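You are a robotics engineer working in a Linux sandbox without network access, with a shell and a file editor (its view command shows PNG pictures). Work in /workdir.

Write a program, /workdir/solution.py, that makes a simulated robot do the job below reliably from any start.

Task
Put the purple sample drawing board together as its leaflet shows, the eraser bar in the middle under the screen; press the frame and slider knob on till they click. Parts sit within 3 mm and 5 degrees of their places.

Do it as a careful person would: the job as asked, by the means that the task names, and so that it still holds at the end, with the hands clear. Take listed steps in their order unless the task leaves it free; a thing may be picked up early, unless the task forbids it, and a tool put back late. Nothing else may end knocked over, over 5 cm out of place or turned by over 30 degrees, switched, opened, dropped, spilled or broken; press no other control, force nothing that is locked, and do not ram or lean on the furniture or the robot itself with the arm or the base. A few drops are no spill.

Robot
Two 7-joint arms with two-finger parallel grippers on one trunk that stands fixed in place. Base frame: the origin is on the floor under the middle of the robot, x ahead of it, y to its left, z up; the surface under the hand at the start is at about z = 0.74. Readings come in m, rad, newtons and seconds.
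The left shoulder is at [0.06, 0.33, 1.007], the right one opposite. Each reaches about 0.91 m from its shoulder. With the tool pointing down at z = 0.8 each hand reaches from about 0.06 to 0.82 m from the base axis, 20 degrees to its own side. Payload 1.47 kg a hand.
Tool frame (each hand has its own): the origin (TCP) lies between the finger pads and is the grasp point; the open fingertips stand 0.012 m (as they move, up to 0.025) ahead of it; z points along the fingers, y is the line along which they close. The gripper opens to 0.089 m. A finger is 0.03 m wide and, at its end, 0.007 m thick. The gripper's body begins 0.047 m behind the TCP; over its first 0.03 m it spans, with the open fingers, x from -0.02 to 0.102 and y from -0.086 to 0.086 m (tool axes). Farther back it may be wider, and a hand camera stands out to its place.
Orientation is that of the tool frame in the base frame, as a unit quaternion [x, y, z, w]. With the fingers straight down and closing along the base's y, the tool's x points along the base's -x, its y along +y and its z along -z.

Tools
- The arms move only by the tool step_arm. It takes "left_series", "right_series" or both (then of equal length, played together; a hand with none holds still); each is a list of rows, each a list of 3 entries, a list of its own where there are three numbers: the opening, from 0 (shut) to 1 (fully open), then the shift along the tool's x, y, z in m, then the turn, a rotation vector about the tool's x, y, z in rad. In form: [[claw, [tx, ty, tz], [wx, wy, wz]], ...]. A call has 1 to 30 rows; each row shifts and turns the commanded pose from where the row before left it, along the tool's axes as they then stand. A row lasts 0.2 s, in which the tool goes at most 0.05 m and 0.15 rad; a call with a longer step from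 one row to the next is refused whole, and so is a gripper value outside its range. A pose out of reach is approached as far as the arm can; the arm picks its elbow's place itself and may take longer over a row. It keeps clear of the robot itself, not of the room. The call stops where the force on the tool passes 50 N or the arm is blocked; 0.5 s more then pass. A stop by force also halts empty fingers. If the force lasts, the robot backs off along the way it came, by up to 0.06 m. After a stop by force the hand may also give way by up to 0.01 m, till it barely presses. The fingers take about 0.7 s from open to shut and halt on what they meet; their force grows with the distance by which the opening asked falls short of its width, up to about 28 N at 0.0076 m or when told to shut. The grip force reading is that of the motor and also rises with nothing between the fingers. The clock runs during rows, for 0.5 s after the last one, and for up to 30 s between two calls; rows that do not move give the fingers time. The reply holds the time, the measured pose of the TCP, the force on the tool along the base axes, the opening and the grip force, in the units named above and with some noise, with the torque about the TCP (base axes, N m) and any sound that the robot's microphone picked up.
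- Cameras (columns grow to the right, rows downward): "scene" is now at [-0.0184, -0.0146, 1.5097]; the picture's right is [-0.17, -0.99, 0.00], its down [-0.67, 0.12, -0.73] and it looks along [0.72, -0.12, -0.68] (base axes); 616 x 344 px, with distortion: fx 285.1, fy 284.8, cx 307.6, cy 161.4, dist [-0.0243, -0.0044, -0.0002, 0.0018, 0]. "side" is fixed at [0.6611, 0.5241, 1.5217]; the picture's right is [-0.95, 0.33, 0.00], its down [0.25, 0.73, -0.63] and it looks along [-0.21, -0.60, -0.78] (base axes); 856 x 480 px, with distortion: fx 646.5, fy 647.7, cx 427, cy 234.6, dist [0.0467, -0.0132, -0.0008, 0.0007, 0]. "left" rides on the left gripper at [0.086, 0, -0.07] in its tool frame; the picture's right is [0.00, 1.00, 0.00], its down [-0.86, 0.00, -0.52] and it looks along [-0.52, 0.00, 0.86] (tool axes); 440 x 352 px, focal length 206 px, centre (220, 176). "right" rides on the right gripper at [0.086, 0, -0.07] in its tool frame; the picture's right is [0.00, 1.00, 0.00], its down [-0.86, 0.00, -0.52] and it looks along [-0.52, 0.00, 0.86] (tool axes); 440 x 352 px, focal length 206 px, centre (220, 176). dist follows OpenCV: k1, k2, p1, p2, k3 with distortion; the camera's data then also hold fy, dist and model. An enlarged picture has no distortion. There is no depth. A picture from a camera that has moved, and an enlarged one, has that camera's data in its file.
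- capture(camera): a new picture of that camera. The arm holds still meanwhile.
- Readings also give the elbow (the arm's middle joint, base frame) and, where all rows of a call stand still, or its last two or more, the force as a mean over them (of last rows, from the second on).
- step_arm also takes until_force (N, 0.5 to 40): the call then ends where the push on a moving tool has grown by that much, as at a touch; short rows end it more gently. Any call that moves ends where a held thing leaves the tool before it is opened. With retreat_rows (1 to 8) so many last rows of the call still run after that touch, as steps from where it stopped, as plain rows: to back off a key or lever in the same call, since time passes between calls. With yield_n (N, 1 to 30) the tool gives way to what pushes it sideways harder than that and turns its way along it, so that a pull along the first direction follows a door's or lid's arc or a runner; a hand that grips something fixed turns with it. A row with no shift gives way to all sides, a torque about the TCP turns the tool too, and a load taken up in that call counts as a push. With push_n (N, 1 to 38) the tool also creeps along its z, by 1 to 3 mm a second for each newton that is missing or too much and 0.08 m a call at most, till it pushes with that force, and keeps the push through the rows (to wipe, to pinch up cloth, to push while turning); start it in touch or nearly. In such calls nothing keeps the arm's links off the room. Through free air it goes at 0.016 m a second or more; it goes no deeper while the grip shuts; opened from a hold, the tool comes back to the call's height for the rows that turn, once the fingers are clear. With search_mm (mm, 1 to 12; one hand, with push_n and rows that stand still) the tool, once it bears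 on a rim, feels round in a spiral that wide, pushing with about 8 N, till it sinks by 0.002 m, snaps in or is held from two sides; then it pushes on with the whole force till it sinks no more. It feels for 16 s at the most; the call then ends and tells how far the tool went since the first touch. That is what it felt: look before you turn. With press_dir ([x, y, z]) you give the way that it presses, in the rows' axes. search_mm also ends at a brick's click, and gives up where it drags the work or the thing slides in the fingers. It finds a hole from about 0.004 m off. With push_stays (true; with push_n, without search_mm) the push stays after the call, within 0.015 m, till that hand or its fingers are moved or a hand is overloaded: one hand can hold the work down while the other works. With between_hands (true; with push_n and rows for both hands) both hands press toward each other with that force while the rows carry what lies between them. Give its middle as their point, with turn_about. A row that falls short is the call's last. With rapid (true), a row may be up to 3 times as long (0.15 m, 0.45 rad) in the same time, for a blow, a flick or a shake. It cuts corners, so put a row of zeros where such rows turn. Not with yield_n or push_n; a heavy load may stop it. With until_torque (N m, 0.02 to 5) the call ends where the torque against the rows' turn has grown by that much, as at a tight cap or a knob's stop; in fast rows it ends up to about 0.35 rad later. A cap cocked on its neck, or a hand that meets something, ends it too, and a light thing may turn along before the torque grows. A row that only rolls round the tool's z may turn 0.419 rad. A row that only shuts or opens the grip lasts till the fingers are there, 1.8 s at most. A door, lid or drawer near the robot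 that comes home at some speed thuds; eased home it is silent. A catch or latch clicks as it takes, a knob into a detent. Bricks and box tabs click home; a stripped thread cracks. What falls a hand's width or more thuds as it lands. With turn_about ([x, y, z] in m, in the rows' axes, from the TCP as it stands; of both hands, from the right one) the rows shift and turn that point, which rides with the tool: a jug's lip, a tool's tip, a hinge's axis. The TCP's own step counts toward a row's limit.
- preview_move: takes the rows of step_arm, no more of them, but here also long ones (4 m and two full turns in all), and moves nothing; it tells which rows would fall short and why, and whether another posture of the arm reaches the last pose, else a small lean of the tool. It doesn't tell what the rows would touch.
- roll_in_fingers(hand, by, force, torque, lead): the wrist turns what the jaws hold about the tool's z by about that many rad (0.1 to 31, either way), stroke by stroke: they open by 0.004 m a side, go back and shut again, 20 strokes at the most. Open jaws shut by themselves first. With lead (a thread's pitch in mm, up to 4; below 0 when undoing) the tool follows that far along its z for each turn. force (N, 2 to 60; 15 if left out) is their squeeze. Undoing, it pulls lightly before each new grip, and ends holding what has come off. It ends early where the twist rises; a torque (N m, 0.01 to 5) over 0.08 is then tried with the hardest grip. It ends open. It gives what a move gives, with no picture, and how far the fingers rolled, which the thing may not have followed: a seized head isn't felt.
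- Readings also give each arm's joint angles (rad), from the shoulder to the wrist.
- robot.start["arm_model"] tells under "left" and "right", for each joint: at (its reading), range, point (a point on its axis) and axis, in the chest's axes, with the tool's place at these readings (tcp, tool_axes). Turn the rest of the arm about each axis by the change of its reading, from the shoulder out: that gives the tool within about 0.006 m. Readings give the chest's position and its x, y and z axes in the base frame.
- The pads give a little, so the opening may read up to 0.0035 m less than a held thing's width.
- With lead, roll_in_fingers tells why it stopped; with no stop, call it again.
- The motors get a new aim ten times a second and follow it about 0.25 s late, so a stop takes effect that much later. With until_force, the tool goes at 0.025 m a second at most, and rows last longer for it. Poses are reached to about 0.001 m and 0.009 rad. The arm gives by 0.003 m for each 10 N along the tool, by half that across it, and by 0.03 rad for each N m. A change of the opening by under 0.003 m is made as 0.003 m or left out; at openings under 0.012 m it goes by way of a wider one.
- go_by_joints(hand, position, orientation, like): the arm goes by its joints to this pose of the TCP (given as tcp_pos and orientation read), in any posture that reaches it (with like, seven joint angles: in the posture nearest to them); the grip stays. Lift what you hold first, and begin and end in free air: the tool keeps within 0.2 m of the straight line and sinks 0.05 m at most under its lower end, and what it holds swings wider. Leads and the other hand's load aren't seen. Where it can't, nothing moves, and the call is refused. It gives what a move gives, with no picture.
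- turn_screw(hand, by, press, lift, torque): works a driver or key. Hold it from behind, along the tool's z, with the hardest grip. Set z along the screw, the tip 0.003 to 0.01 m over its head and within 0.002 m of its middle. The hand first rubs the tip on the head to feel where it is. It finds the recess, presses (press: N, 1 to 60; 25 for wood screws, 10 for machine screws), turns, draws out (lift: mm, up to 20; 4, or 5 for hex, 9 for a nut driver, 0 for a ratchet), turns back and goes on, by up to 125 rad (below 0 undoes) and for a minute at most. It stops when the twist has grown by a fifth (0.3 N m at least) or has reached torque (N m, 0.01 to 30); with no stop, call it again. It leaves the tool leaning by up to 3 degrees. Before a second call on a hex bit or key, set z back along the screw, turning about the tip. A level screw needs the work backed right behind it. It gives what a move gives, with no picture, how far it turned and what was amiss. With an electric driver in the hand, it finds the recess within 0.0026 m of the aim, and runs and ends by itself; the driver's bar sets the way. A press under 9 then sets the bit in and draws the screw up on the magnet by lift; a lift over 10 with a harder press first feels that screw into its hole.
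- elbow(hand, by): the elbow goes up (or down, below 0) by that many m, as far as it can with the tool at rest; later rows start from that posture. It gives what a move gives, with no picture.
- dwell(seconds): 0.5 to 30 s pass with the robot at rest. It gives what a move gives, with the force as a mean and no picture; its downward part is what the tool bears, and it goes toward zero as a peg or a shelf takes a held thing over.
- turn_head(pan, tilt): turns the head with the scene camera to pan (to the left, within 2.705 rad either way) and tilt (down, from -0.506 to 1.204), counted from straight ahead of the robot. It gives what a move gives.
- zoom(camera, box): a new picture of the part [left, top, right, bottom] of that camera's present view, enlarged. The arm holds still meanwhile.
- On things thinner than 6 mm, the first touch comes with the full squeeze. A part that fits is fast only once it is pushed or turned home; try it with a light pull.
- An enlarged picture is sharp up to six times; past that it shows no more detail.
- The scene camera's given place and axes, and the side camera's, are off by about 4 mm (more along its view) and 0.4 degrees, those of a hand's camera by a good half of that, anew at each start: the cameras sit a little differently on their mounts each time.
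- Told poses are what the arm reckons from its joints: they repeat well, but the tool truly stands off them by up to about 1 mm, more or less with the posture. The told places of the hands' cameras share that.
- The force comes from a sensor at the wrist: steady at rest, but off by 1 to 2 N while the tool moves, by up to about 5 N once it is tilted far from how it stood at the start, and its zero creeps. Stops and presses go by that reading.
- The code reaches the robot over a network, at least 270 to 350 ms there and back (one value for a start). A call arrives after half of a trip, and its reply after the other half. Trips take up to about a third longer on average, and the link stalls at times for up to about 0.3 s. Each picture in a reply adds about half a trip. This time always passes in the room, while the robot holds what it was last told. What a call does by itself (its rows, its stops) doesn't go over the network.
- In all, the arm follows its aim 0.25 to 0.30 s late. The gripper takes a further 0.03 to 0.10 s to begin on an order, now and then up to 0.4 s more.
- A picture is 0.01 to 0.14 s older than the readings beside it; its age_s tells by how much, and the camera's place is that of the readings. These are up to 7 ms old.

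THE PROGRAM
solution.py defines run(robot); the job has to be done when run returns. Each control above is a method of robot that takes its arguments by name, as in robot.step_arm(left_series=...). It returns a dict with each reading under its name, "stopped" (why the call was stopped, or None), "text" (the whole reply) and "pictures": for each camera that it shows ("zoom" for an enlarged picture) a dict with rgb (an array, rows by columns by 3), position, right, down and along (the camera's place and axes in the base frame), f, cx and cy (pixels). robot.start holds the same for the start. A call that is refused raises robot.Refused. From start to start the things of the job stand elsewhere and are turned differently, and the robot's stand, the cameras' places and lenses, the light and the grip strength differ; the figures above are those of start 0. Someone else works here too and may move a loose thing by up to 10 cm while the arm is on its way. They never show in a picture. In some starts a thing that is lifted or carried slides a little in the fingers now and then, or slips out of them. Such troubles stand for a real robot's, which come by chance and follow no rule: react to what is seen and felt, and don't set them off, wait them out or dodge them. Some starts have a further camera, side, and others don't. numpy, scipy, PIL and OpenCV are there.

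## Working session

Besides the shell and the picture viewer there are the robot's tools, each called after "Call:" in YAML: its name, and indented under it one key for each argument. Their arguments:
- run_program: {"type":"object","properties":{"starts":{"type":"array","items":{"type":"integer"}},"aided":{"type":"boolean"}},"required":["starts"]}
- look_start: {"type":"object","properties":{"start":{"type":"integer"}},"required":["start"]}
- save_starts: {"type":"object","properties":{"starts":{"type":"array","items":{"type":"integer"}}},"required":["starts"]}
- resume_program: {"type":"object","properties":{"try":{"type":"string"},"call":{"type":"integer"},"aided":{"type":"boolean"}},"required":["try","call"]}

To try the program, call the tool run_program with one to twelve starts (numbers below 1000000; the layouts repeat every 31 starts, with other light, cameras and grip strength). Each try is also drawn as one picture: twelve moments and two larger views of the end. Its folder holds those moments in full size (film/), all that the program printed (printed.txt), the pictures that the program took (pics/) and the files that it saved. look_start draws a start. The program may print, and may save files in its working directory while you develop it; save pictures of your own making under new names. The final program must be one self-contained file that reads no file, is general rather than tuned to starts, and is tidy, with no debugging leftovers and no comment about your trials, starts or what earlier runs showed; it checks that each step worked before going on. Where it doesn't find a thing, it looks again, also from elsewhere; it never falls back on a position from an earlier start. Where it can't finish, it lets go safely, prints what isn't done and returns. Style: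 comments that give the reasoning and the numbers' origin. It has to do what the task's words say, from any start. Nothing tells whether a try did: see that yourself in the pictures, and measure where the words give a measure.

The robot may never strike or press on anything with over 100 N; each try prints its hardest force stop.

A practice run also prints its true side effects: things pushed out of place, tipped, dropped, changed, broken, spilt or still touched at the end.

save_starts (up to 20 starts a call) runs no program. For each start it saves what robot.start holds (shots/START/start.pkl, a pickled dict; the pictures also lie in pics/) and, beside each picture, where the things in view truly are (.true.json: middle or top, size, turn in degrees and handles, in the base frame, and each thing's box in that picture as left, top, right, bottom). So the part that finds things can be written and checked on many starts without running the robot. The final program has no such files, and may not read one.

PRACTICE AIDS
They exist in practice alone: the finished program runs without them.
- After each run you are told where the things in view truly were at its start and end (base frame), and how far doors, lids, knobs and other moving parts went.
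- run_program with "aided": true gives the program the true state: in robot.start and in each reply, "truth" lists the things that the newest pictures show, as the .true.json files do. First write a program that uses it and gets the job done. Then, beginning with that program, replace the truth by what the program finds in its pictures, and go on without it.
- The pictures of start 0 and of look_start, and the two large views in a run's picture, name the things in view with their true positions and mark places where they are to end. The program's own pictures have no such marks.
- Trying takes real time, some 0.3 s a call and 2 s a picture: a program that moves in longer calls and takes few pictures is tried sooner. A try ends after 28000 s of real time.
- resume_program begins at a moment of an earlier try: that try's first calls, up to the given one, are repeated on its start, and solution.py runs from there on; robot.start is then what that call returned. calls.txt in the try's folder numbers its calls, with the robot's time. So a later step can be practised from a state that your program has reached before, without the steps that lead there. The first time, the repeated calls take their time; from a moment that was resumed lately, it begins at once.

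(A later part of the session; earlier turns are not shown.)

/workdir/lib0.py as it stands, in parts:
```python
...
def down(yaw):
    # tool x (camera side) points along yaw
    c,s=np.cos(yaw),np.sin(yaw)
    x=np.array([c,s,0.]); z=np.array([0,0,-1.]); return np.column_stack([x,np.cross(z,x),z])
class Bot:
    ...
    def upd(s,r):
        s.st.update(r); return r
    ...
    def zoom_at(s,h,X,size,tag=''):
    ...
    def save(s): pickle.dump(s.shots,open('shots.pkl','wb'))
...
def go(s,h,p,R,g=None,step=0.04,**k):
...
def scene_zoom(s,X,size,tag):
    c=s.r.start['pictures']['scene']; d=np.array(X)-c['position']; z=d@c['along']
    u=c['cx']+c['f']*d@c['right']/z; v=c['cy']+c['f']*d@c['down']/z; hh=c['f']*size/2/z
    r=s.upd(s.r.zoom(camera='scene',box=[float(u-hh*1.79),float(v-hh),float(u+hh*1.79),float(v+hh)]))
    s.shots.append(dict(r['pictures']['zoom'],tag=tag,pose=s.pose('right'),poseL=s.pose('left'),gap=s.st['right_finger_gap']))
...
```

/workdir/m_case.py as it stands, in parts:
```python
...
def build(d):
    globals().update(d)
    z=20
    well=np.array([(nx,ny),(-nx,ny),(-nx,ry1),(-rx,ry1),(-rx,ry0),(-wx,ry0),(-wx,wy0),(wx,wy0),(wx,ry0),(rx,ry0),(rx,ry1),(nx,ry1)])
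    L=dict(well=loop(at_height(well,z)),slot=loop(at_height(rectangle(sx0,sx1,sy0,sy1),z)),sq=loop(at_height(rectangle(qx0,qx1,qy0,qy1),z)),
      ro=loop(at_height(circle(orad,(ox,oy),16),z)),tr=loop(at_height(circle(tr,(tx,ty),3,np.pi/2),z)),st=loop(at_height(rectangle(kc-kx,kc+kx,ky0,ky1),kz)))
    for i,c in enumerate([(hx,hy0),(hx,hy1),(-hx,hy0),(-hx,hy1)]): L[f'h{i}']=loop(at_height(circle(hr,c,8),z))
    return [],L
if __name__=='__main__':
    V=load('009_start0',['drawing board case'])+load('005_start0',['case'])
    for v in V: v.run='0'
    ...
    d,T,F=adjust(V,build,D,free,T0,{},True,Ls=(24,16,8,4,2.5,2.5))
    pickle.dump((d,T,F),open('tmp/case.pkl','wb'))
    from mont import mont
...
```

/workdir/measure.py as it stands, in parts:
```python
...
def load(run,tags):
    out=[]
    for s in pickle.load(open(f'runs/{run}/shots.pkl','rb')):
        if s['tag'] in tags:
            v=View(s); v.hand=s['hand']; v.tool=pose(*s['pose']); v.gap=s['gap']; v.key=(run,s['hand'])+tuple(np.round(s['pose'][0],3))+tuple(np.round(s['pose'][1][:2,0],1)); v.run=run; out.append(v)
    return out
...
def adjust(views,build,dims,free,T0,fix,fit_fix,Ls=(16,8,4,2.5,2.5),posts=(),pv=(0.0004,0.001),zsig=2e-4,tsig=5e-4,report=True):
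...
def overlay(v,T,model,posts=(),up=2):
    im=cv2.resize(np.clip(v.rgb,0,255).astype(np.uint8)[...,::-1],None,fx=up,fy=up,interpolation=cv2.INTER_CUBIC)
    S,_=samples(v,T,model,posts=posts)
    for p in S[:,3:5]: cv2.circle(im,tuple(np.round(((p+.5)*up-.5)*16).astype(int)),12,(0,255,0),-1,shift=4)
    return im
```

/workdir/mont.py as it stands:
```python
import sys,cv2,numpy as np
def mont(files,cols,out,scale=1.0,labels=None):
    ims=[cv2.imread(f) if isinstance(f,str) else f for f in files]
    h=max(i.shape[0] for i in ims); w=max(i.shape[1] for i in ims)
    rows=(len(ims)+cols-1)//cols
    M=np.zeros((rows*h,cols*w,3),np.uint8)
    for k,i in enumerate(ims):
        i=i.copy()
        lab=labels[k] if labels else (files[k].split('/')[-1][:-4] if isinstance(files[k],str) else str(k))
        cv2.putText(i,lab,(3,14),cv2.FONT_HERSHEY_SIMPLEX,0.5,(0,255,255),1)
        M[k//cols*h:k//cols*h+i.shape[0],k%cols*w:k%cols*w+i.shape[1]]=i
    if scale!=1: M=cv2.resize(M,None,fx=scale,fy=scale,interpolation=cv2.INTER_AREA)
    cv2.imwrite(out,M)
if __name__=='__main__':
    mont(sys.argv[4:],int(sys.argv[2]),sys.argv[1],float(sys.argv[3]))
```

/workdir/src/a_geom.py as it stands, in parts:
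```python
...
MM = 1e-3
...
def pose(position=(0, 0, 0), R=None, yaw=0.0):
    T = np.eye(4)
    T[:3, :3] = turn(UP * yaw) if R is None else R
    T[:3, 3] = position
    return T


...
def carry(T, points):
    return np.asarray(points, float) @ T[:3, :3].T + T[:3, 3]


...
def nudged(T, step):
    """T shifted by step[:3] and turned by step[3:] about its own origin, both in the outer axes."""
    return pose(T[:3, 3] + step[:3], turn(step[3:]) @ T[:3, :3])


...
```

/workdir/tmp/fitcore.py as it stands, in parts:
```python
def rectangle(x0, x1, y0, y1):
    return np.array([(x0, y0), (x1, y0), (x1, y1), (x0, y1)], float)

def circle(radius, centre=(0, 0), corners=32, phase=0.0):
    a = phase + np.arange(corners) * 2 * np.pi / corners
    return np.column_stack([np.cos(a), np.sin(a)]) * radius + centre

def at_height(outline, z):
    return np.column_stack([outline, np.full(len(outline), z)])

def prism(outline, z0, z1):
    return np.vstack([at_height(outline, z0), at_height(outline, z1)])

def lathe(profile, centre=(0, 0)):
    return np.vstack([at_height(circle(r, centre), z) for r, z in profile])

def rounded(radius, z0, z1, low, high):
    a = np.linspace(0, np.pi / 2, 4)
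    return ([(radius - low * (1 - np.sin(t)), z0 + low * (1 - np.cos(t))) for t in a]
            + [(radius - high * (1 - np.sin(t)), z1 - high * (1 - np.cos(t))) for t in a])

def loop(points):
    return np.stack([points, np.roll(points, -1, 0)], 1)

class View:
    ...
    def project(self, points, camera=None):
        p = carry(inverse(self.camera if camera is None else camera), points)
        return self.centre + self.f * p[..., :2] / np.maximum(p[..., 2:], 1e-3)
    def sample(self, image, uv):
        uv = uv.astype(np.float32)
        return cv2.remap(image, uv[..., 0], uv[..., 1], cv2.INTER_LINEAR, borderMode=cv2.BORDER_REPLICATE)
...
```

View /workdir/tmp/m.png

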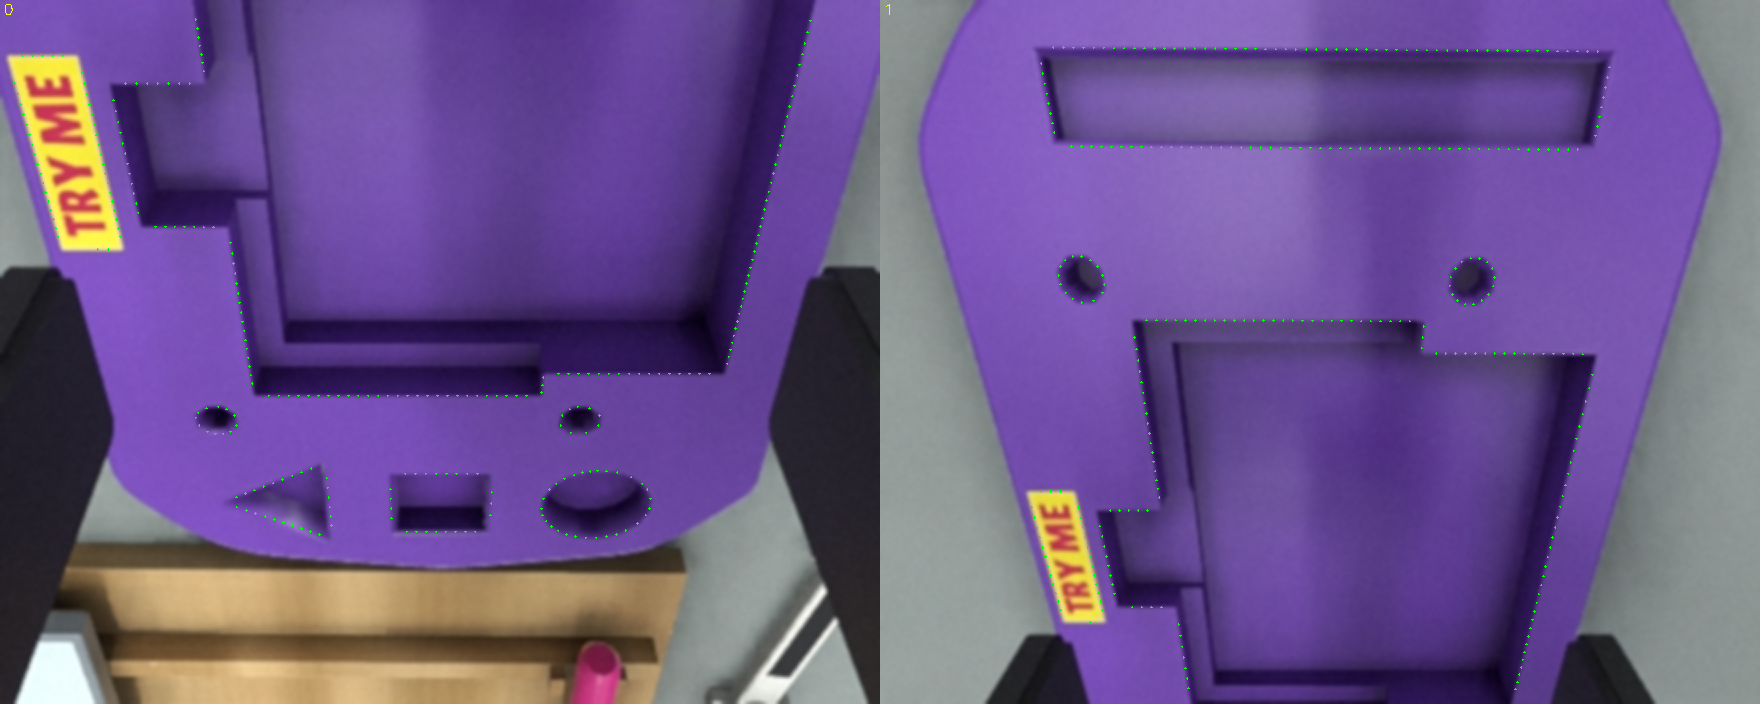

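```bash
cd /workdir; cat > m_case2.py <<'E'
from measure import *
from m_case import build
d,T,F=pickle.load(open('tmp/case.pkl','rb'))
for k in ('ry0','ry1','ny','sy0','sy1','qy0','qy1','oy','ty','hy0','hy1','ky0','ky1','wy0'): d[k]+=0.6
d.update(wx=52.9,rx=59.4,ry0=-21.4,ry1=37.4,nx=14.9,ny=52.9,hx=67,hy0=-30,hy1=46,wy0=-57.9,kc=0)
V=load('009_start0',['drawing board case'])+load('005_start0',['case'])
for v in V: v.run='0'
d,T,F=adjust(V,build,d,['wy0','ky0','ky1','kx','kz','hr'],T,F,True,Ls=(6,3,2.5))
pickle.dump((d,T,F),open('tmp/case2.pkl','wb'))
def orth(v,T,c,w,h,res,z):
    xs=np.arange(-w/2,w/2,res)+c[0]; ys=-np.arange(-h/2,h/2,res)+c[1]
    X=np.stack(np.broadcast_arrays(xs[None,:],ys[:,None],z),-1)*MM
    return v.sample(v.rgb,v.project(carry(T,X)))
# median of all views on planes: sharp where the plane is right
def stack(c,w,h,res,z):
    A=[]
    for v in V:
        uv=v.project(carry(T['0'],np.array([[c[0]+a*w/2,c[1]+b*h/2,z] for a in(-1,1) for b in (-1,1)])*MM))
        if (uv>0).all() and (uv<v.size).all():
            im=orth(v,T['0'],c,w,h,res,z).mean(2); im=cv2.GaussianBlur(im,(0,0),1)
            g=np.hypot(cv2.Sobel(im,-1,1,0),cv2.Sobel(im,-1,0,1))/(im+10); A.append(np.minimum(g,0.35))
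    g=np.mean(A,0); im=cv2.cvtColor((255*g/g.max()).astype(np.uint8),cv2.COLOR_GRAY2BGR)
    for x in range(int(c[0]-w/2),int(c[0]+w/2)):
        u=int(round((x-c[0]+w/2)/res)); cv2.line(im,(u,0),(u,10 if x%5==0 else 4),(0,255,255))
        if x%5==0: cv2.putText(im,str(x),(u-12,22),0,.35,(0,255,255))
    for y in range(int(c[1]-h/2),int(c[1]+h/2)):
        u=int(round((c[1]+h/2-y)/res)); cv2.line(im,(0,u),(10 if y%5==0 else 4,u),(0,255,255))
        if y%5==0: cv2.putText(im,str(y),(12,u+4),0,.35,(0,255,255))
    return im
from mont import mont
mont([stack(c,36,36,0.09,20) for c in ((-96,36),(-96,0),(-96,-36),(96,40),(96,-40),(67,46))],3,'tmp/m.png',labels=['']*6)
# depths
def b2(e):
    S,L=build(d)
    L={k:L[k] for k in('well','st')}
    L['ledge']=np.array([[(52.9,-20,e['lz']),(52.9,e['wy1'],e['lz'])],[(-52.9,-20,e['lz']),(-52.9,e['wy1'],e['lz'])],[(17,e['wy1'],e['lz']),(52,e['wy1'],e['lz'])],[(-17,e['wy1'],e['lz']),(-52,e['wy1'],e['lz'])]])
    L['floor']=loop(at_height(rectangle(-52.9,52.9,-57.9,e['wy1']),e['fz']))
    L['sqf']=loop(at_height(rectangle(-106.4,-85.6,e['qy']-10.4,e['qy']+10.4),e['qz']))
    L['slf']=loop(at_height(rectangle(90.1,101.9,e['s0'],e['s1']),e['sz']))
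    L['nf']=np.array([[(-14.9,52.9,e['nz']),(14.9,52.9,e['nz'])],[(-14.9,31.9,e['nz']),(14.9,31.9,e['nz'])]])
    return S,L
for e in (dict(lz=13,wy1=31.9,fz=4,qz=12,qy=-1,sz=11,s0=-47.4,s1=45.4,nz=11),dict(lz=14,wy1=31.9,fz=5,qz=11,qy=-1,sz=12,s0=-47.4,s1=45.4,nz=10)):
    adjust(V,b2,e,list(e),T,F,False,Ls=(6,6,4,3,2.5))
E
time python3 m_case2.py
```

```text
n 13503 median 0.115 in 0.96 pose dev mm/mrad [0.45 0.24 0.18 0.35 0.54 0.31]
{'wy0': -57.91, 'ky0': 56.88, 'ky1': 68.07, 'kx': 20.07, 'kz': 20.22, 'hr': 4.57}
0 [607.03 -90.67 739.99] -89.9 0.06
('0', 'left') [ 0.09 -2.79 -1.15 -0.65  2.3  -0.34]
('0', 'right') [-0.5   1.01 -1.32  1.4   2.63 -1.3 ]
n 18389 median 0.115 in 0.91 pose dev mm/mrad [0.45 0.24 0.18 0.36 0.54 0.32]
{'lz': 11.96, 'wy1': 31.94, 'fz': 5.21, 'qz': 13.0, 'qy': -1.0, 'sz': 12.54, 's0': -48.79, 's1': 46.98, 'nz': 9.15}
0 [607.02 -90.68 740.01] -89.9 0.08
n 18640 median 0.107 in 0.94 pose dev mm/mrad [0.45 0.25 0.19 0.33 0.55 0.31]
{'lz': 11.96, 'wy1': 31.95, 'fz': 5.21, 'qz': 13.0, 'qy': -1.0, 'sz': 15.16, 's0': -47.91, 's1': 45.96, 'nz': 9.15}
0 [607.03 -90.68 740.01] -89.9 0.08
real	0m41.608s
user	0m45.668s
sys	0m0.539s
```

View /workdir/tmp/m.png

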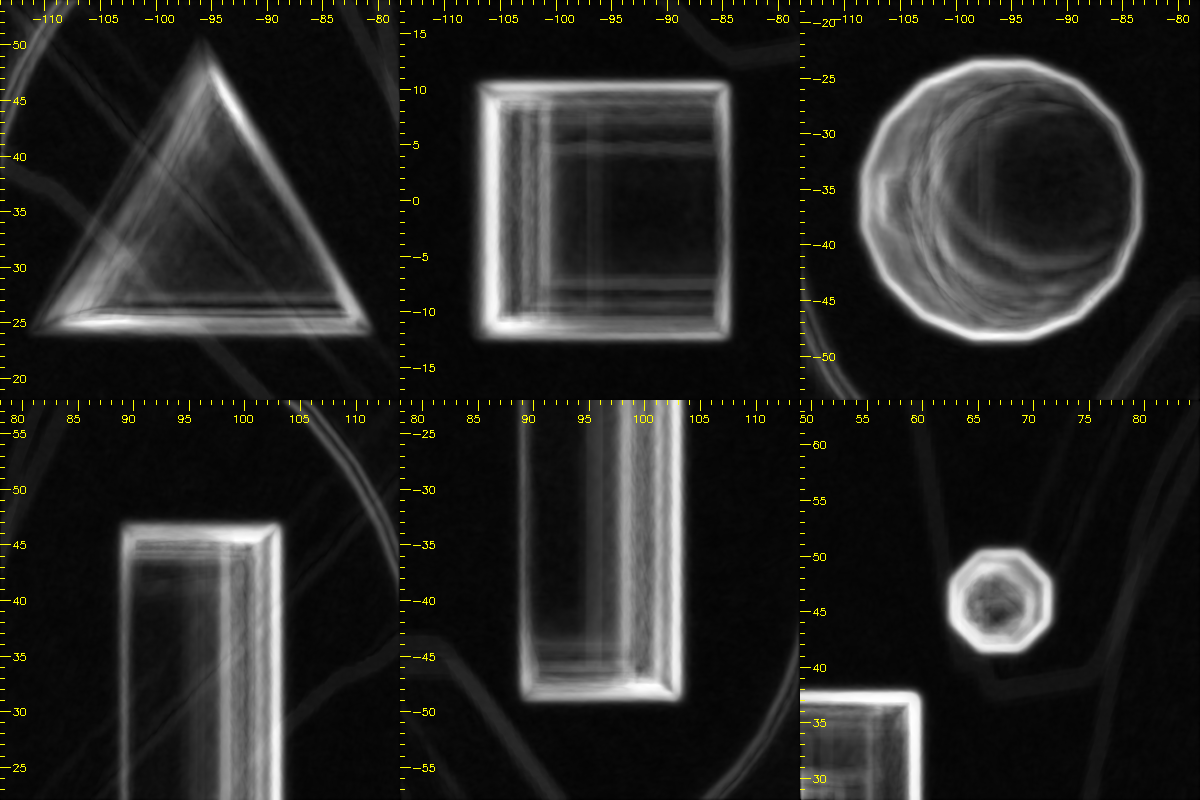

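```bash
cd /workdir
cat > m_parts.py <<'E'
from measure import *
from mont import mont
d,T,F=pickle.load(open('tmp/case2.pkl','rb'))
def views(n):
    V=load('009_start0',[n])+load('006_start0',[n])
    for v in V: v.run='0'
    return V
def rrect(a,b,r,n=5):
    return np.vstack([circle(r,(sx*(a-r),sy*(b-r)),4*(n-1))[[(k*(n-1)+i)%(4*(n-1)) for i in range(n)]] for k,(sx,sy) in enumerate([(1,1),(-1,1),(-1,-1),(1,-1)])])
def eraser(d):
    globals().update(d)
    S=[prism(rectangle(-w,w,-l,l),0,h),prism(rectangle(-W,W,l-t,l),0,h2),prism(rectangle(-W,W,-l,-l+t),0,h2),lathe([(r1,h),(r1,z1)],(0,py)),lathe([(r2,z1),(r2,z2-1),(r2-1,z2)],(0,py))]
    return S,dict(s=loop(at_height(rectangle(-sw,sw,s0,s1),sz)))
def screen(d):
    globals().update(d)
    return [prism(rectangle(-A,A,-B,B),1,h)],dict(s=loop(at_height(rectangle(-a,a,-b,b),z)))
def frame(d):
    globals().update(d)
    S=[np.vstack([at_height(rrect(A-f*(1-np.cos(t)),B-f*(1-np.cos(t)),r-f*(1-np.cos(t))),h-f*(1-np.sin(t))) for t in (0,.5,1,1.57)]+[at_height(rrect(A,B,r),z0)])]
    return S,dict(s=loop(at_height(rectangle(-a,a,-b+c,b+c),h)))
def handle(): return lathe([(hr,bh)]+rounded(hr,0,H,0,hf)[4:])
def square(d):
    globals().update(d)
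    return [np.vstack([prism(rectangle(-a,a,-a,a),z0,bh-c),at_height(rectangle(-a+c,a-c,-a+c,a-c),bh)]),handle()],{}
def tri(d):
    globals().update(d)
    return [np.vstack([prism(circle(2*a,corners=3,phase=np.pi/2),z0,bh-c),at_height(circle(2*(a-c),corners=3,phase=np.pi/2),bh)]),handle()],{}
def rnd(d):
    globals().update(d)
    return [lathe([(a,z0),(a,bh-c),(a-c,bh)]),handle()],{}
def knob(d):
    globals().update(d)
    return [lathe(rounded(R,0,H,f0,f1))],dict(r=loop(at_height(circle(ro),zo)))
def stylus(d):
    globals().update(d)
    s=lathe([(r-f,l),(r,l-f),(r,x1),(r2,x2),(r3,-l)])
    return [s[:,[2,0,1]]],{}
J=dict(
 e=('eraser bar',eraser,dict(w=6,l=44.5,h=6,h2=6,W=13,t=6,r1=5,z1=16,r2=3.4,z2=24,py=-39.5,sw=4,s0=-18,s1=36,sz=6.2),pose([.501,.092,.74],yaw=np.radians(170)),(3,4),[]),
 p=('screen panel',screen,dict(A=59,B=29,h=6.8,a=57,b=27,z=7),pose([.726,.113,.756],yaw=np.radians(-91)),(),[]),
 f=('screen frame',frame,dict(A=76,B=47,r=6,f=1.5,h=16,z0=9,a=54,b=25,c=0),pose([.534,-.29,.74],yaw=np.radians(-176)),(),[]),
 s=('square shape stamp',square,dict(a=10,z0=0.,bh=7,c=.5,hr=6.2,H=22,hf=1.5),pose([.509,.221,.74],yaw=np.radians(46)),(),['c']),
 t=('triangle shape stamp',tri,dict(a=7.5,z0=0.,bh=7,c=.5,hr=6.2,H=22,hf=1.5),pose([.48,-.154,.74],yaw=np.radians(-101)),(),['c']),
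 o=('round shape stamp',rnd,dict(a=11,z0=0.,bh=7,c=.5,hr=6.2,H=22,hf=1.5),pose([.74,.009,.74]),(),['c','z0','H','hf']),
 k=('slider knob',knob,dict(R=10.3,H=15,f0=2,f1=2.5,ro=7.6,zo=15),pose([.743,-.26,.74]),(),[]),
 y=('drawing stylus',stylus,dict(r=5.4,l=46,f=1,x1=-31,r2=2,x2=-43,r3=1),pose([.565,.115,.7613],yaw=np.radians(-91)),(),[]))
ims=[]
for k in sys.argv[1]:
    n,b,D,T0,posts,fixed=J[k]; V=views(n); print('==',n,len(V))
    if k=='e': V=V[:4]+V[5:]
    if k=='t': T0=nudged(T0,np.r_[T0[:3,:3]@[0,-0.00375,0],0,0,0])
    dd,TT,_=adjust(V,b,D,[x for x in D if x not in fixed],{'0':T0},F,False,Ls=(24,16,12,8,6,4,3,2.5),posts=posts,pv=(0.0003,0.0005),zsig=1e-4 if k not in 'y' else 1e-3)
    ims+=[overlay(V[i],TT['0'],b(dd),posts,1) for i in (0,1)]
mont(ims,4,'tmp/m.png',labels=['']*len(ims))
E
time python3 m_parts.py epfstoky
```

```text
== eraser bar 7
n 1322 median 0.103 in 0.87 pose dev mm/mrad [0.14 0.16 0.03 0.06 0.06 0.03]
{'w': 3.89, 'l': 44.4, 'h': 5.57, 'h2': 5.38, 'W': 12.79, 't': 5.49, 'r1': 5.28, 'z1': 16.22, 'r2': 3.55, 'z2': 24.15, 'py': -39.02, 'sw': 3.85, 's0': -18.85, 's1': 34.92, 'sz': 5.68}
0 [501.4   91.45 740.04] 169.62 0.0
== screen panel 6
n 1838 median 0.096 in 0.84 pose dev mm/mrad [0.19 0.12 0.14 0.05 0.1  0.04]
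{'A': 56.12, 'B': 25.03, 'h': 9.67, 'a': 56.68, 'b': 26.63, 'z': 7.22}
0 [726.46 112.78 756.02] -90.71 0.0Traceback (most recent call last):
  File "/workdir/m_parts.py", line 53, in <module>
    ims+=[overlay(V[i],TT['0'],b(dd),posts,1) for i in (0,1)]
                               ~^^^^
TypeError: 'numpy.float64' object is not callable

real	0m3.571s
user	0m5.304s
sys	0m0.125s
```

View /workdir/tmp/m.png

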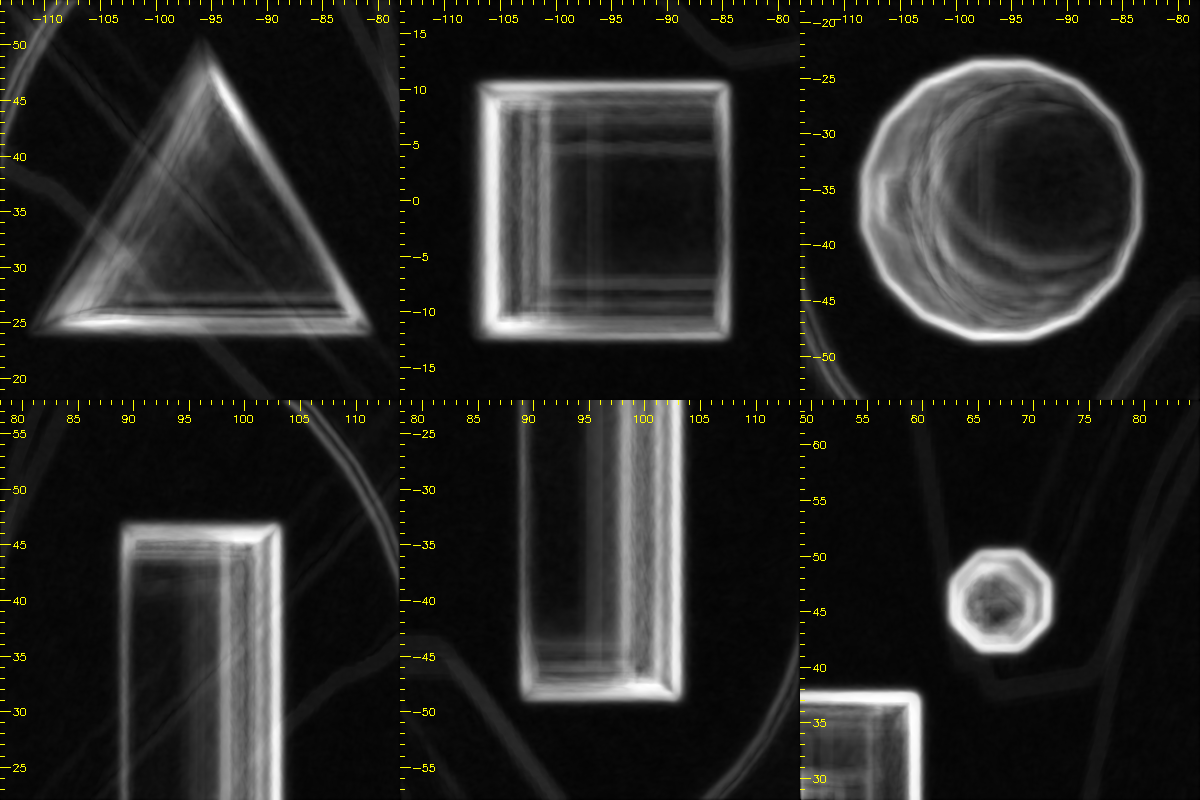

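```bash
cd /workdir; python3 - <<'E'
s=open('m_parts.py').read()
s=s.replace("n,b,D,T0,posts,fixed=J[k]; V=views(n); print('==',n,len(V))","n,bld,D,T0,posts,fixed=J[k]; V=views(n); print('==',n,len(V))").replace("adjust(V,b,D","adjust(V,bld,D").replace("b(dd)","bld(dd)")
s=s.replace("yaw=np.radians(170)),(3,4),[])","yaw=np.radians(170)),(3,4),['w'])").replace("yaw=np.radians(-91)),(),[]),\n f","yaw=np.radians(-91)),(),['A','B','h']),\n f")
open('m_parts.py','w').write(s)
E
time python3 m_parts.py epfstoky
```

```text
== eraser bar 7
n 1313 median 0.135 in 0.84 pose dev mm/mrad [0.21 0.22 0.07 0.11 0.09 0.04]
{'l': 44.55, 'h': 0.96, 'h2': 4.89, 'W': 12.92, 't': 5.71, 'r1': 5.34, 'z1': 15.75, 'r2': 3.53, 'z2': 23.85, 'py': -39.12, 'sw': 3.85, 's0': -18.88, 's1': 34.98, 'sz': 5.22}
0 [501.46  91.42 740.08] 169.6 0.0
== screen panel 6
n 2011 median 0.08 in 0.96 pose dev mm/mrad [0.19 0.12 0.08 0.05 0.09 0.05]
{'a': 56.68, 'b': 26.63, 'z': 7.39}
0 [726.46 112.76 755.95] -90.71 0.0
== screen frame 8
n 2341 median 0.087 in 0.99 pose dev mm/mrad [0.16 0.13 0.18 0.07 0.11 0.07]
{'A': 76.07, 'B': 47.04, 'r': 7.06, 'f': 1.79, 'h': 15.82, 'z0': 8.16, 'a': 54.92, 'b': 24.92, 'c': -0.03}
0 [ 533.21 -290.58  740.  ] -175.86 0.02
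== square shape stamp 6
n 746 median 0.134 in 0.99 pose dev mm/mrad [0.2  0.17 0.11 0.06 0.09 0.06]
{'a': 10.0, 'z0': 1.78, 'bh': 9.25, 'hr': 6.11, 'H': 22.13, 'hf': 1.31}
0 [509.07 220.5  740.  ] 46.0 0.0
== triangle shape stamp 6
n 738 median 0.14 in 0.89 pose dev mm/mrad [0.09 0.12 0.1  0.05 0.03 0.03]
{'a': 7.45, 'z0': 1.12, 'bh': 9.39, 'hr': 6.16, 'H': 22.07, 'hf': 1.33}
0 [ 476.12 -153.9   740.  ] -100.69 0.0
== round shape stamp 2
n 144 median 0.18 in 0.93 pose dev mm/mrad [0.   0.05 0.03 0.03 0.01 0.01]
{'a': 11.02, 'bh': 8.04, 'hr': 6.16}
0 [741.48   7.82 740.  ] 0.74 0.0
== slider knob 5
n 932 median 0.134 in 0.9 pose dev mm/mrad [0.14 0.1  0.15 0.04 0.07 0.02]
{'R': 10.55, 'H': 15.31, 'f0': 0.8, 'f1': 4.33, 'ro': 6.95, 'zo': 14.65}
0 [ 742.44 -261.06  740.02] 2.91 0.0
== drawing stylus 6
n 697 median 0.276 in 0.89 pose dev mm/mrad [0.11 0.09 0.07 0.05 0.05 0.01]
{'r': 5.51, 'l': 45.81, 'f': 0.54, 'x1': -31.59, 'r2': 2.0, 'x2': -43.0, 'r3': 1.17}
0 [565.24 115.1  760.97] -90.65 0.0
real	0m9.978s
user	0m15.663s
sys	0m0.235s
```

View /workdir/tmp/m.png

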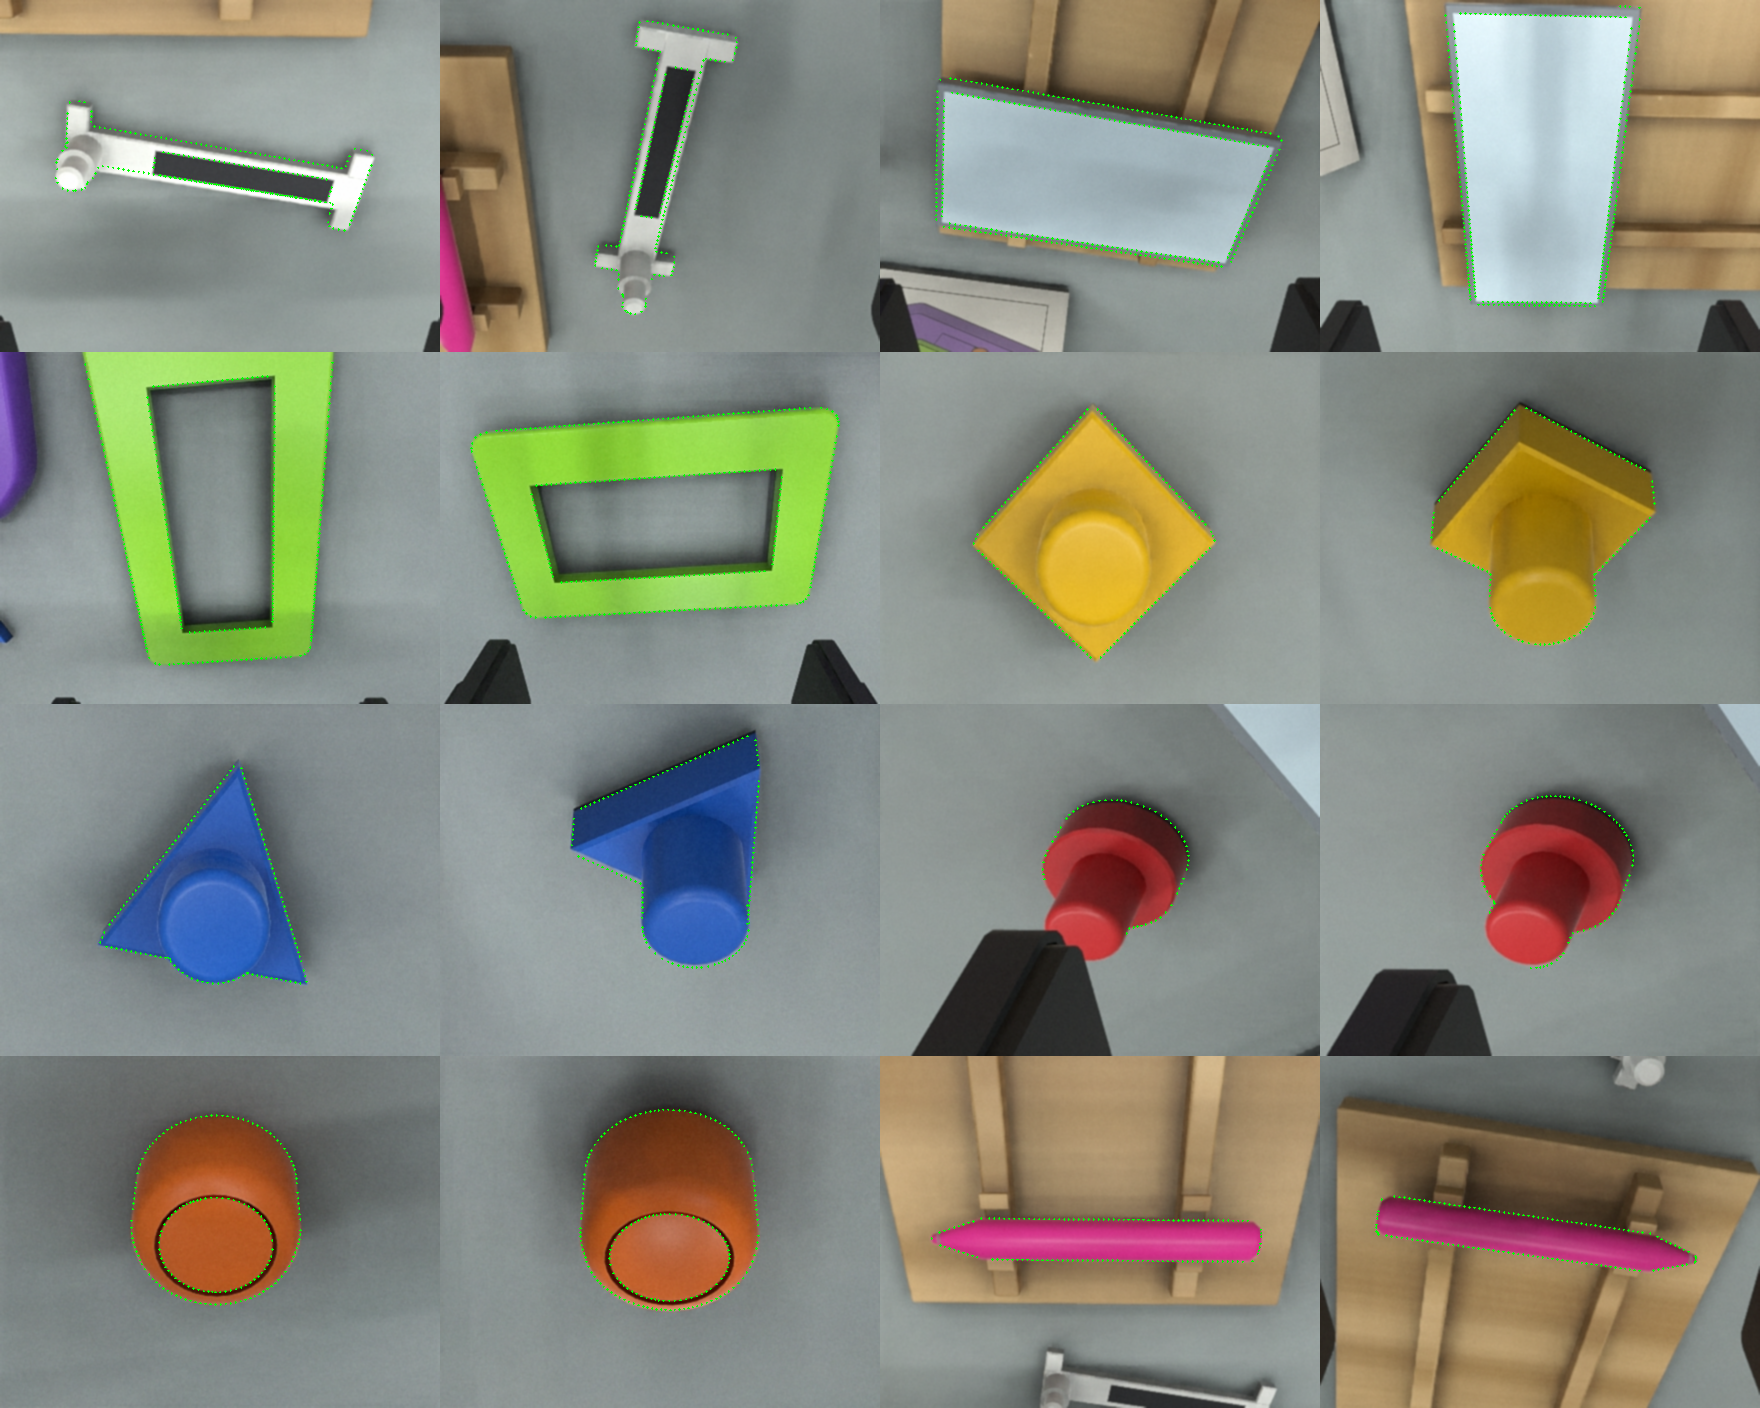

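```bash
cd /workdir
cat > exp.py <<'E'
def tip(g): return 0.012+np.sqrt(.055**2-(.035465-(.0888-g)/2)**2)-.042039
def run(robot):
    b=Bot(robot)
    b.go('right',[0.66,-0.1,0.83],down(0.5)); b.go('right',[0.66,-0.1,0.83],down(0.5))
    p,R=b.pose('right'); rng=np.random.default_rng(0)
    for mode in ('direct','away','down'):
        cur=np.zeros(3); E=[]
        for i in range(14):
            t=rng.uniform(-.0015,.0015,3) if i<13 else np.zeros(3); d=t-cur; cur=t
            a=np.array([.004,.004,-.004]) if mode=='away' else np.array([0,0,-.008])
            rows=[[1,list(d),[0,0,0]]] if mode=='direct' else [[1,list(d+a),[0,0,0]],[1,[0,0,0],[0,0,0]],[1,list(-a),[0,0,0]]]
            b.upd(robot.step_arm(right_series=rows))
            p1,R1=b.pose('right'); E.append(np.r_[R.T@(p1-p)-t,Rot.from_matrix(R.T@R1).as_rotvec()]*1e3)
            if i<4: print(b.st['right_joint angles'])
        print(mode,np.mean(E,0).round(2),np.std(E,0).round(2))
    b.go('right',[0.40,-0.45,1.0],down(np.pi*0.7))
    h='left'; P=np.array([0.7265,0.1128,0.759+tip(.058)]); y=np.radians(-90.7)
    b.go(h,P+[0,0,0.05],down(y),g=0.78); b.go(h,P+[0,0,0.004],down(y)); b.go(h,P,down(y))
    r=b.go(h,P,down(y),g=0.); print('grasp',r[h+'_finger_gap'],r[h+'_gripper_force'],r[h+'_contact_force'],np.round((b.pose(h)[0]-P)*1e3,1))
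    b.go(h,P+[0,0,0.03],down(y)); b.zoom_at(h,P+[0,0,0.01],0.13,'held screen')
    b.zoom_at(h,P+[0.02,-0.055,0.01],0.03,'held screen')
    Q=np.array([0.5,0.05,0.95]); b.go(h,Q,down(y))
    R=Rot.from_rotvec([0,0.87,0]).as_matrix()@down(y); b.go(h,Q,R)
    b.scene_zoom(Q+R@[0,0,0.02],0.08,'under')
    b.go(h,Q,down(y)); b.go(h,P+[0,0,0.03],down(y)); b.go(h,P+[0,0,0.003],down(y)); b.go(h,P,down(y)); b.go(h,P,down(y),g=.8)
    P=np.array([0.5014,0.0915,0.7412+tip(.012)]); y=np.radians(169.6+90)
    b.go(h,[0.72,0.11,0.85],down(-1.57)); b.go(h,P+[0,0,0.05],down(y),g=0.26); b.go(h,P+[0,0,0.004],down(y)); b.go(h,P,down(y)); b.go(h,P,down(y),g=0)
    b.go(h,P+[0,0,0.05],down(y)); y=-np.pi/2; b.go(h,Q,down(y)); b.go(h,Q,R); b.scene_zoom(Q+R@[0,0,0.02],0.08,'under')
    b.save()
E
cat lib0.py exp.py > solution.py
```

```text
(no output)
```

Call:
run_program:
  starts: [0]

```text
start 0: the program ran to its end; ended at 106 s after 69 calls; force stops 0; side effects: none; picture: runs/010_start0/film.png
truly, at the start (base frame, m): drawing board case middle [0.607, -0.09, 0.75], turned -90.0 degrees; eraser bar middle [0.501, 0.092, 0.752], turned 170.0 degrees; screen panel middle [0.726, 0.113, 0.76], turned -91.0 degrees; round shape stamp middle [0.74, 0.009, 0.751], turned 97.0 degrees; square shape stamp middle [0.509, 0.221, 0.751], turned 46.0 degrees; triangle shape stamp middle [0.48, -0.154, 0.751], turned -101.0 degrees; drawing stylus middle [0.565, 0.115, 0.761], turned -91.0 degrees; screen frame middle [0.534, -0.29, 0.748], turned -176.0 degrees; slider knob middle [0.743, -0.26, 0.747], turned 93.0 degrees; capital a sign letter middle [0.575, 0.295, 0.765], turned 170.0 degrees; parts rest middle [0.656, 0.114, 0.75], turned -91.0 degrees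; capital h sign letter middle [0.56, 0.38, 0.765], turned -78.0 degrees; capital h sign letter middle [0.66, 0.27, 0.765], turned -82.0 degrees; capital b sign letter middle [0.645, 0.345, 0.765], turned -110.0 degrees; drawing board leaflet middle [0.892, -0.1, 0.873], turned -90.0 degrees; capital t sign letter middle [0.555, 0.47, 0.765], turned -125.0 degrees
truly, at the end (base frame, m): drawing board case middle [0.607, -0.09, 0.75], turned -90.0 degrees; eraser bar middle [0.5, 0.071, 0.752], turned 174.0 degrees; screen panel middle [0.723, 0.116, 0.76], turned -92.0 degrees; round shape stamp middle [0.74, 0.009, 0.751], turned 97.0 degrees; square shape stamp middle [0.509, 0.221, 0.751], turned 46.0 degrees; triangle shape stamp middle [0.48, -0.154, 0.751], turned -101.0 degrees; drawing stylus middle [0.565, 0.115, 0.761], turned -91.0 degrees; screen frame middle [0.534, -0.29, 0.748], turned -176.0 degrees; slider knob middle [0.743, -0.26, 0.747], turned 93.0 degrees; parts rest middle [0.656, 0.114, 0.75], turned -91.0 degrees; ring case middle [0.44, -0.595, 0.753], turned -80.0 degrees; capital a sign letter middle [0.575, 0.295, 0.765], turned 170.0 degrees; capital h sign letter middle [0.66, 0.27, 0.765], turned -82.0 degrees; pink birthday box left side middle [0.411, -0.703, 0.741], turned to -0.0 degrees (shut 90.0, open 0.0); pink birthday box left front ear middle [0.318, -0.703, 0.741], turned to -0.0 degrees (shut 90.0, open 0.0); pink birthday box left back ear middle [0.502, -0.703, 0.741], turned to 0.0 degrees (shut 90.0, open 0.0)
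truly, parts that move: pink birthday box left side turns from 90 (shut) to 0 (open) degrees: -0 at the start, -0 to -0 on the way, -0 at the end; pink birthday box left front ear turns from 90 (shut) to 0 (open) degrees: -0 at the start, -0 to -0 on the way, -0 at the end; pink birthday box left back ear turns from 90 (shut) to 0 (open) degrees: 0 at the start, 0 to 0 on the way, 0 at the end
[-0.068, 0.836, 0.639, 1.367, -0.513, 1.11, 0.14]
[-0.073, 0.836, 0.637, 1.377, -0.515, 1.101, 0.14]
[-0.068, 0.84, 0.637, 1.367, -0.513, 1.107, 0.138]
[-0.068, 0.841, 0.637, 1.361, -0.513, 1.11, 0.136]
direct [ 0.22  0.11 -0.4  -0.   -0.   -0.14] [0.3  0.29 0.44 0.   0.   0.5 ]
[-0.086, 0.845, 0.661, 1.372, -0.534, 1.11, 0.15]
[-0.08, 0.846, 0.658, 1.365, -0.534, 1.114, 0.15]
[-0.077, 0.85, 0.656, 1.361, -0.532, 1.114, 0.148]
[-0.086, 0.841, 0.656, 1.377, -0.531, 1.105, 0.147]
away [ 0.3   0.26 -0.45 -0.14 -0.04  0.  ] [0.2  0.37 0.29 0.5  0.13 0.  ]
[-0.08, 0.852, 0.661, 1.36, -0.538, 1.115, 0.152]
[-0.082, 0.848, 0.66, 1.368, -0.536, 1.11, 0.15]
[-0.082, 0.846, 0.656, 1.37, -0.532, 1.108, 0.148]
[-0.075, 0.85, 0.653, 1.361, -0.531, 1.112, 0.148]
down [ 0.39 -0.19 -0.13  0.1   0.17 -0.14] [0.29 0.3  0.28 0.42 0.96 0.5 ]
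grasp 0.058 27.8 [-0.1, -0.1, 0.2] [ 0.6 -0.4 -0.3]
go left [0.7265 0.1128 0.8102] err [-0.4  0.2  0.9] [-0.001 -0.004 -0.003] stopped in row 1 (left hand): the held thing left the tool; the commanded pose is now the measured one F [-0.1, 0.0, 0.6] gap 0.0
go left [0.5  0.05 0.95] err [ 201.2   55.5 -122. ] [-0.001 -0.004  0.005] stopped in row 1 (left hand): the held thing left the tool; the commanded pose is now the measured one F [0.0, -0.3, 0.8] gap 0.0
go left [0.7265 0.1128 0.7832] err [0.6 0.4 4.2] [ 0.003 -0.     0.001] None F [-2.0, 0.7, 7.2] gap 0.0
go left [0.7265 0.1128 0.7802] err [1.5 0.2 7.1] [-0.    -0.006  0.001] None F [-3.3, 1.8, 16.0] gap 0.0
go left [0.7265 0.1128 0.7802] err [-0.7 -0.2 -5.7] [0.    0.003 0.001] None F [-0.5, 0.5, 8.4] gap 0.0712
go left [0.72 0.11 0.85] err [-1.5  0.4 -7.2] [-0.     0.006 -0.001] None F [0.1, -0.1, 0.2] gap 0.0712
go left [0.5  0.05 0.95] err [ -0.1   8.  -25.3] [-0.004 -0.001 -0.034] stopped in row 4 (left hand): the held thing left the tool; the commanded pose is now the measured one F [-0.6, 0.6, 0.0] gap 0.0
```

```bash
cd /workdir; python3 mont.py tmp/m.png 2 1 runs/010_start0/pics/*zoom.png
```

```text
(no output)
```

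View /workdir/tmp/m.png

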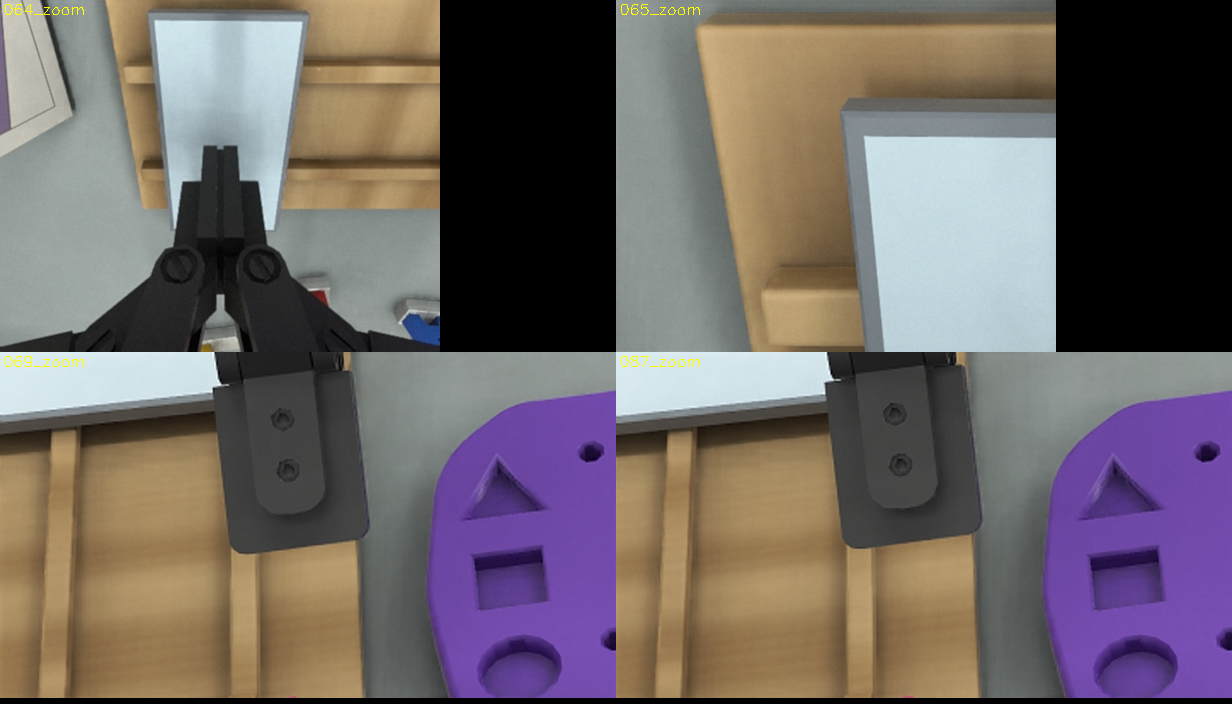

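```bash
cd /workdir
cat > exp.py <<'E'
def tip(g): return 0.012+np.sqrt(.055**2-(.035465-(.0888-g)/2)**2)-.042039
def run(robot):
    b=Bot(robot); log=open('log.txt','w')
    import sys; sys.stdout=open('junk.txt','w')
    b.go('right',[0.40,-0.45,1.0],down(np.pi*0.7))
    h='left'
    for name,dy,w,zb,hs,far in (('screen panel',0,.058,.756,(0.3,1.5,3,0.3,1.5,3),[-0.08,0,0]),('eraser bar',90,.012,.74,(1,1,1),[-0.1,0,0])):
      for hh in hs:
        r=b.upd(robot.capture(camera='side' if 'side' in robot.start['pictures'] else 'scene')); 
        T={t['name']:t for t in robot.start['truth']}; T.update({t['name']:t for t in r['truth']}); t=T[name]
        if t['tilt'] or abs(t['foot_top_z'][0]-zb)>.001: print(name,'displaced',t,file=log); break
        P=np.array(t['centre']); P[2]=zb+hh*1e-3+tip(w); y=np.radians(t['yaw']+dy)
        b.go(h,P+[0,0,0.04],down(y),g=(w+.012)/.0888); b.go(h,P+[0,0,0.004],down(y)); b.go(h,P,down(y))
        r=b.go(h,P,down(y),g=0.); o=f"{name} {hh} t={r['clock']} gap {r[h+'_finger_gap']} {r[h+'_gripper_force']} dz {(b.pose(h)[0]-P)[2]*1e3:.1f} |"
        for k,d in enumerate(([0,0,.025],np.add(far,[0,0,.025]),[0,0,.025],[0,0,.008])):
            r=b.go(h,P+d,down(y),step=0.02); o+=f" {r[h+'_finger_gap']}"
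            if r['stopped']: o+=' LOST '+r['stopped'][:18]; break
        else:
            r=b.go(h,P-[0,0,.002],down(y),step=0.002,until_force=2); o+=f" down {(b.pose(h)[0]-P)[2]*1e3:.1f}"
        print(o,file=log,flush=True)
        b.go(h,b.pose(h)[0],down(y),g=(w+.012)/.0888); b.go(h,b.pose(h)[0]+[0,0,.06],down(y))
    sys.stdout=sys.__stdout__
E
cat lib0.py exp.py > solution.py
```

```text
(no output)
```

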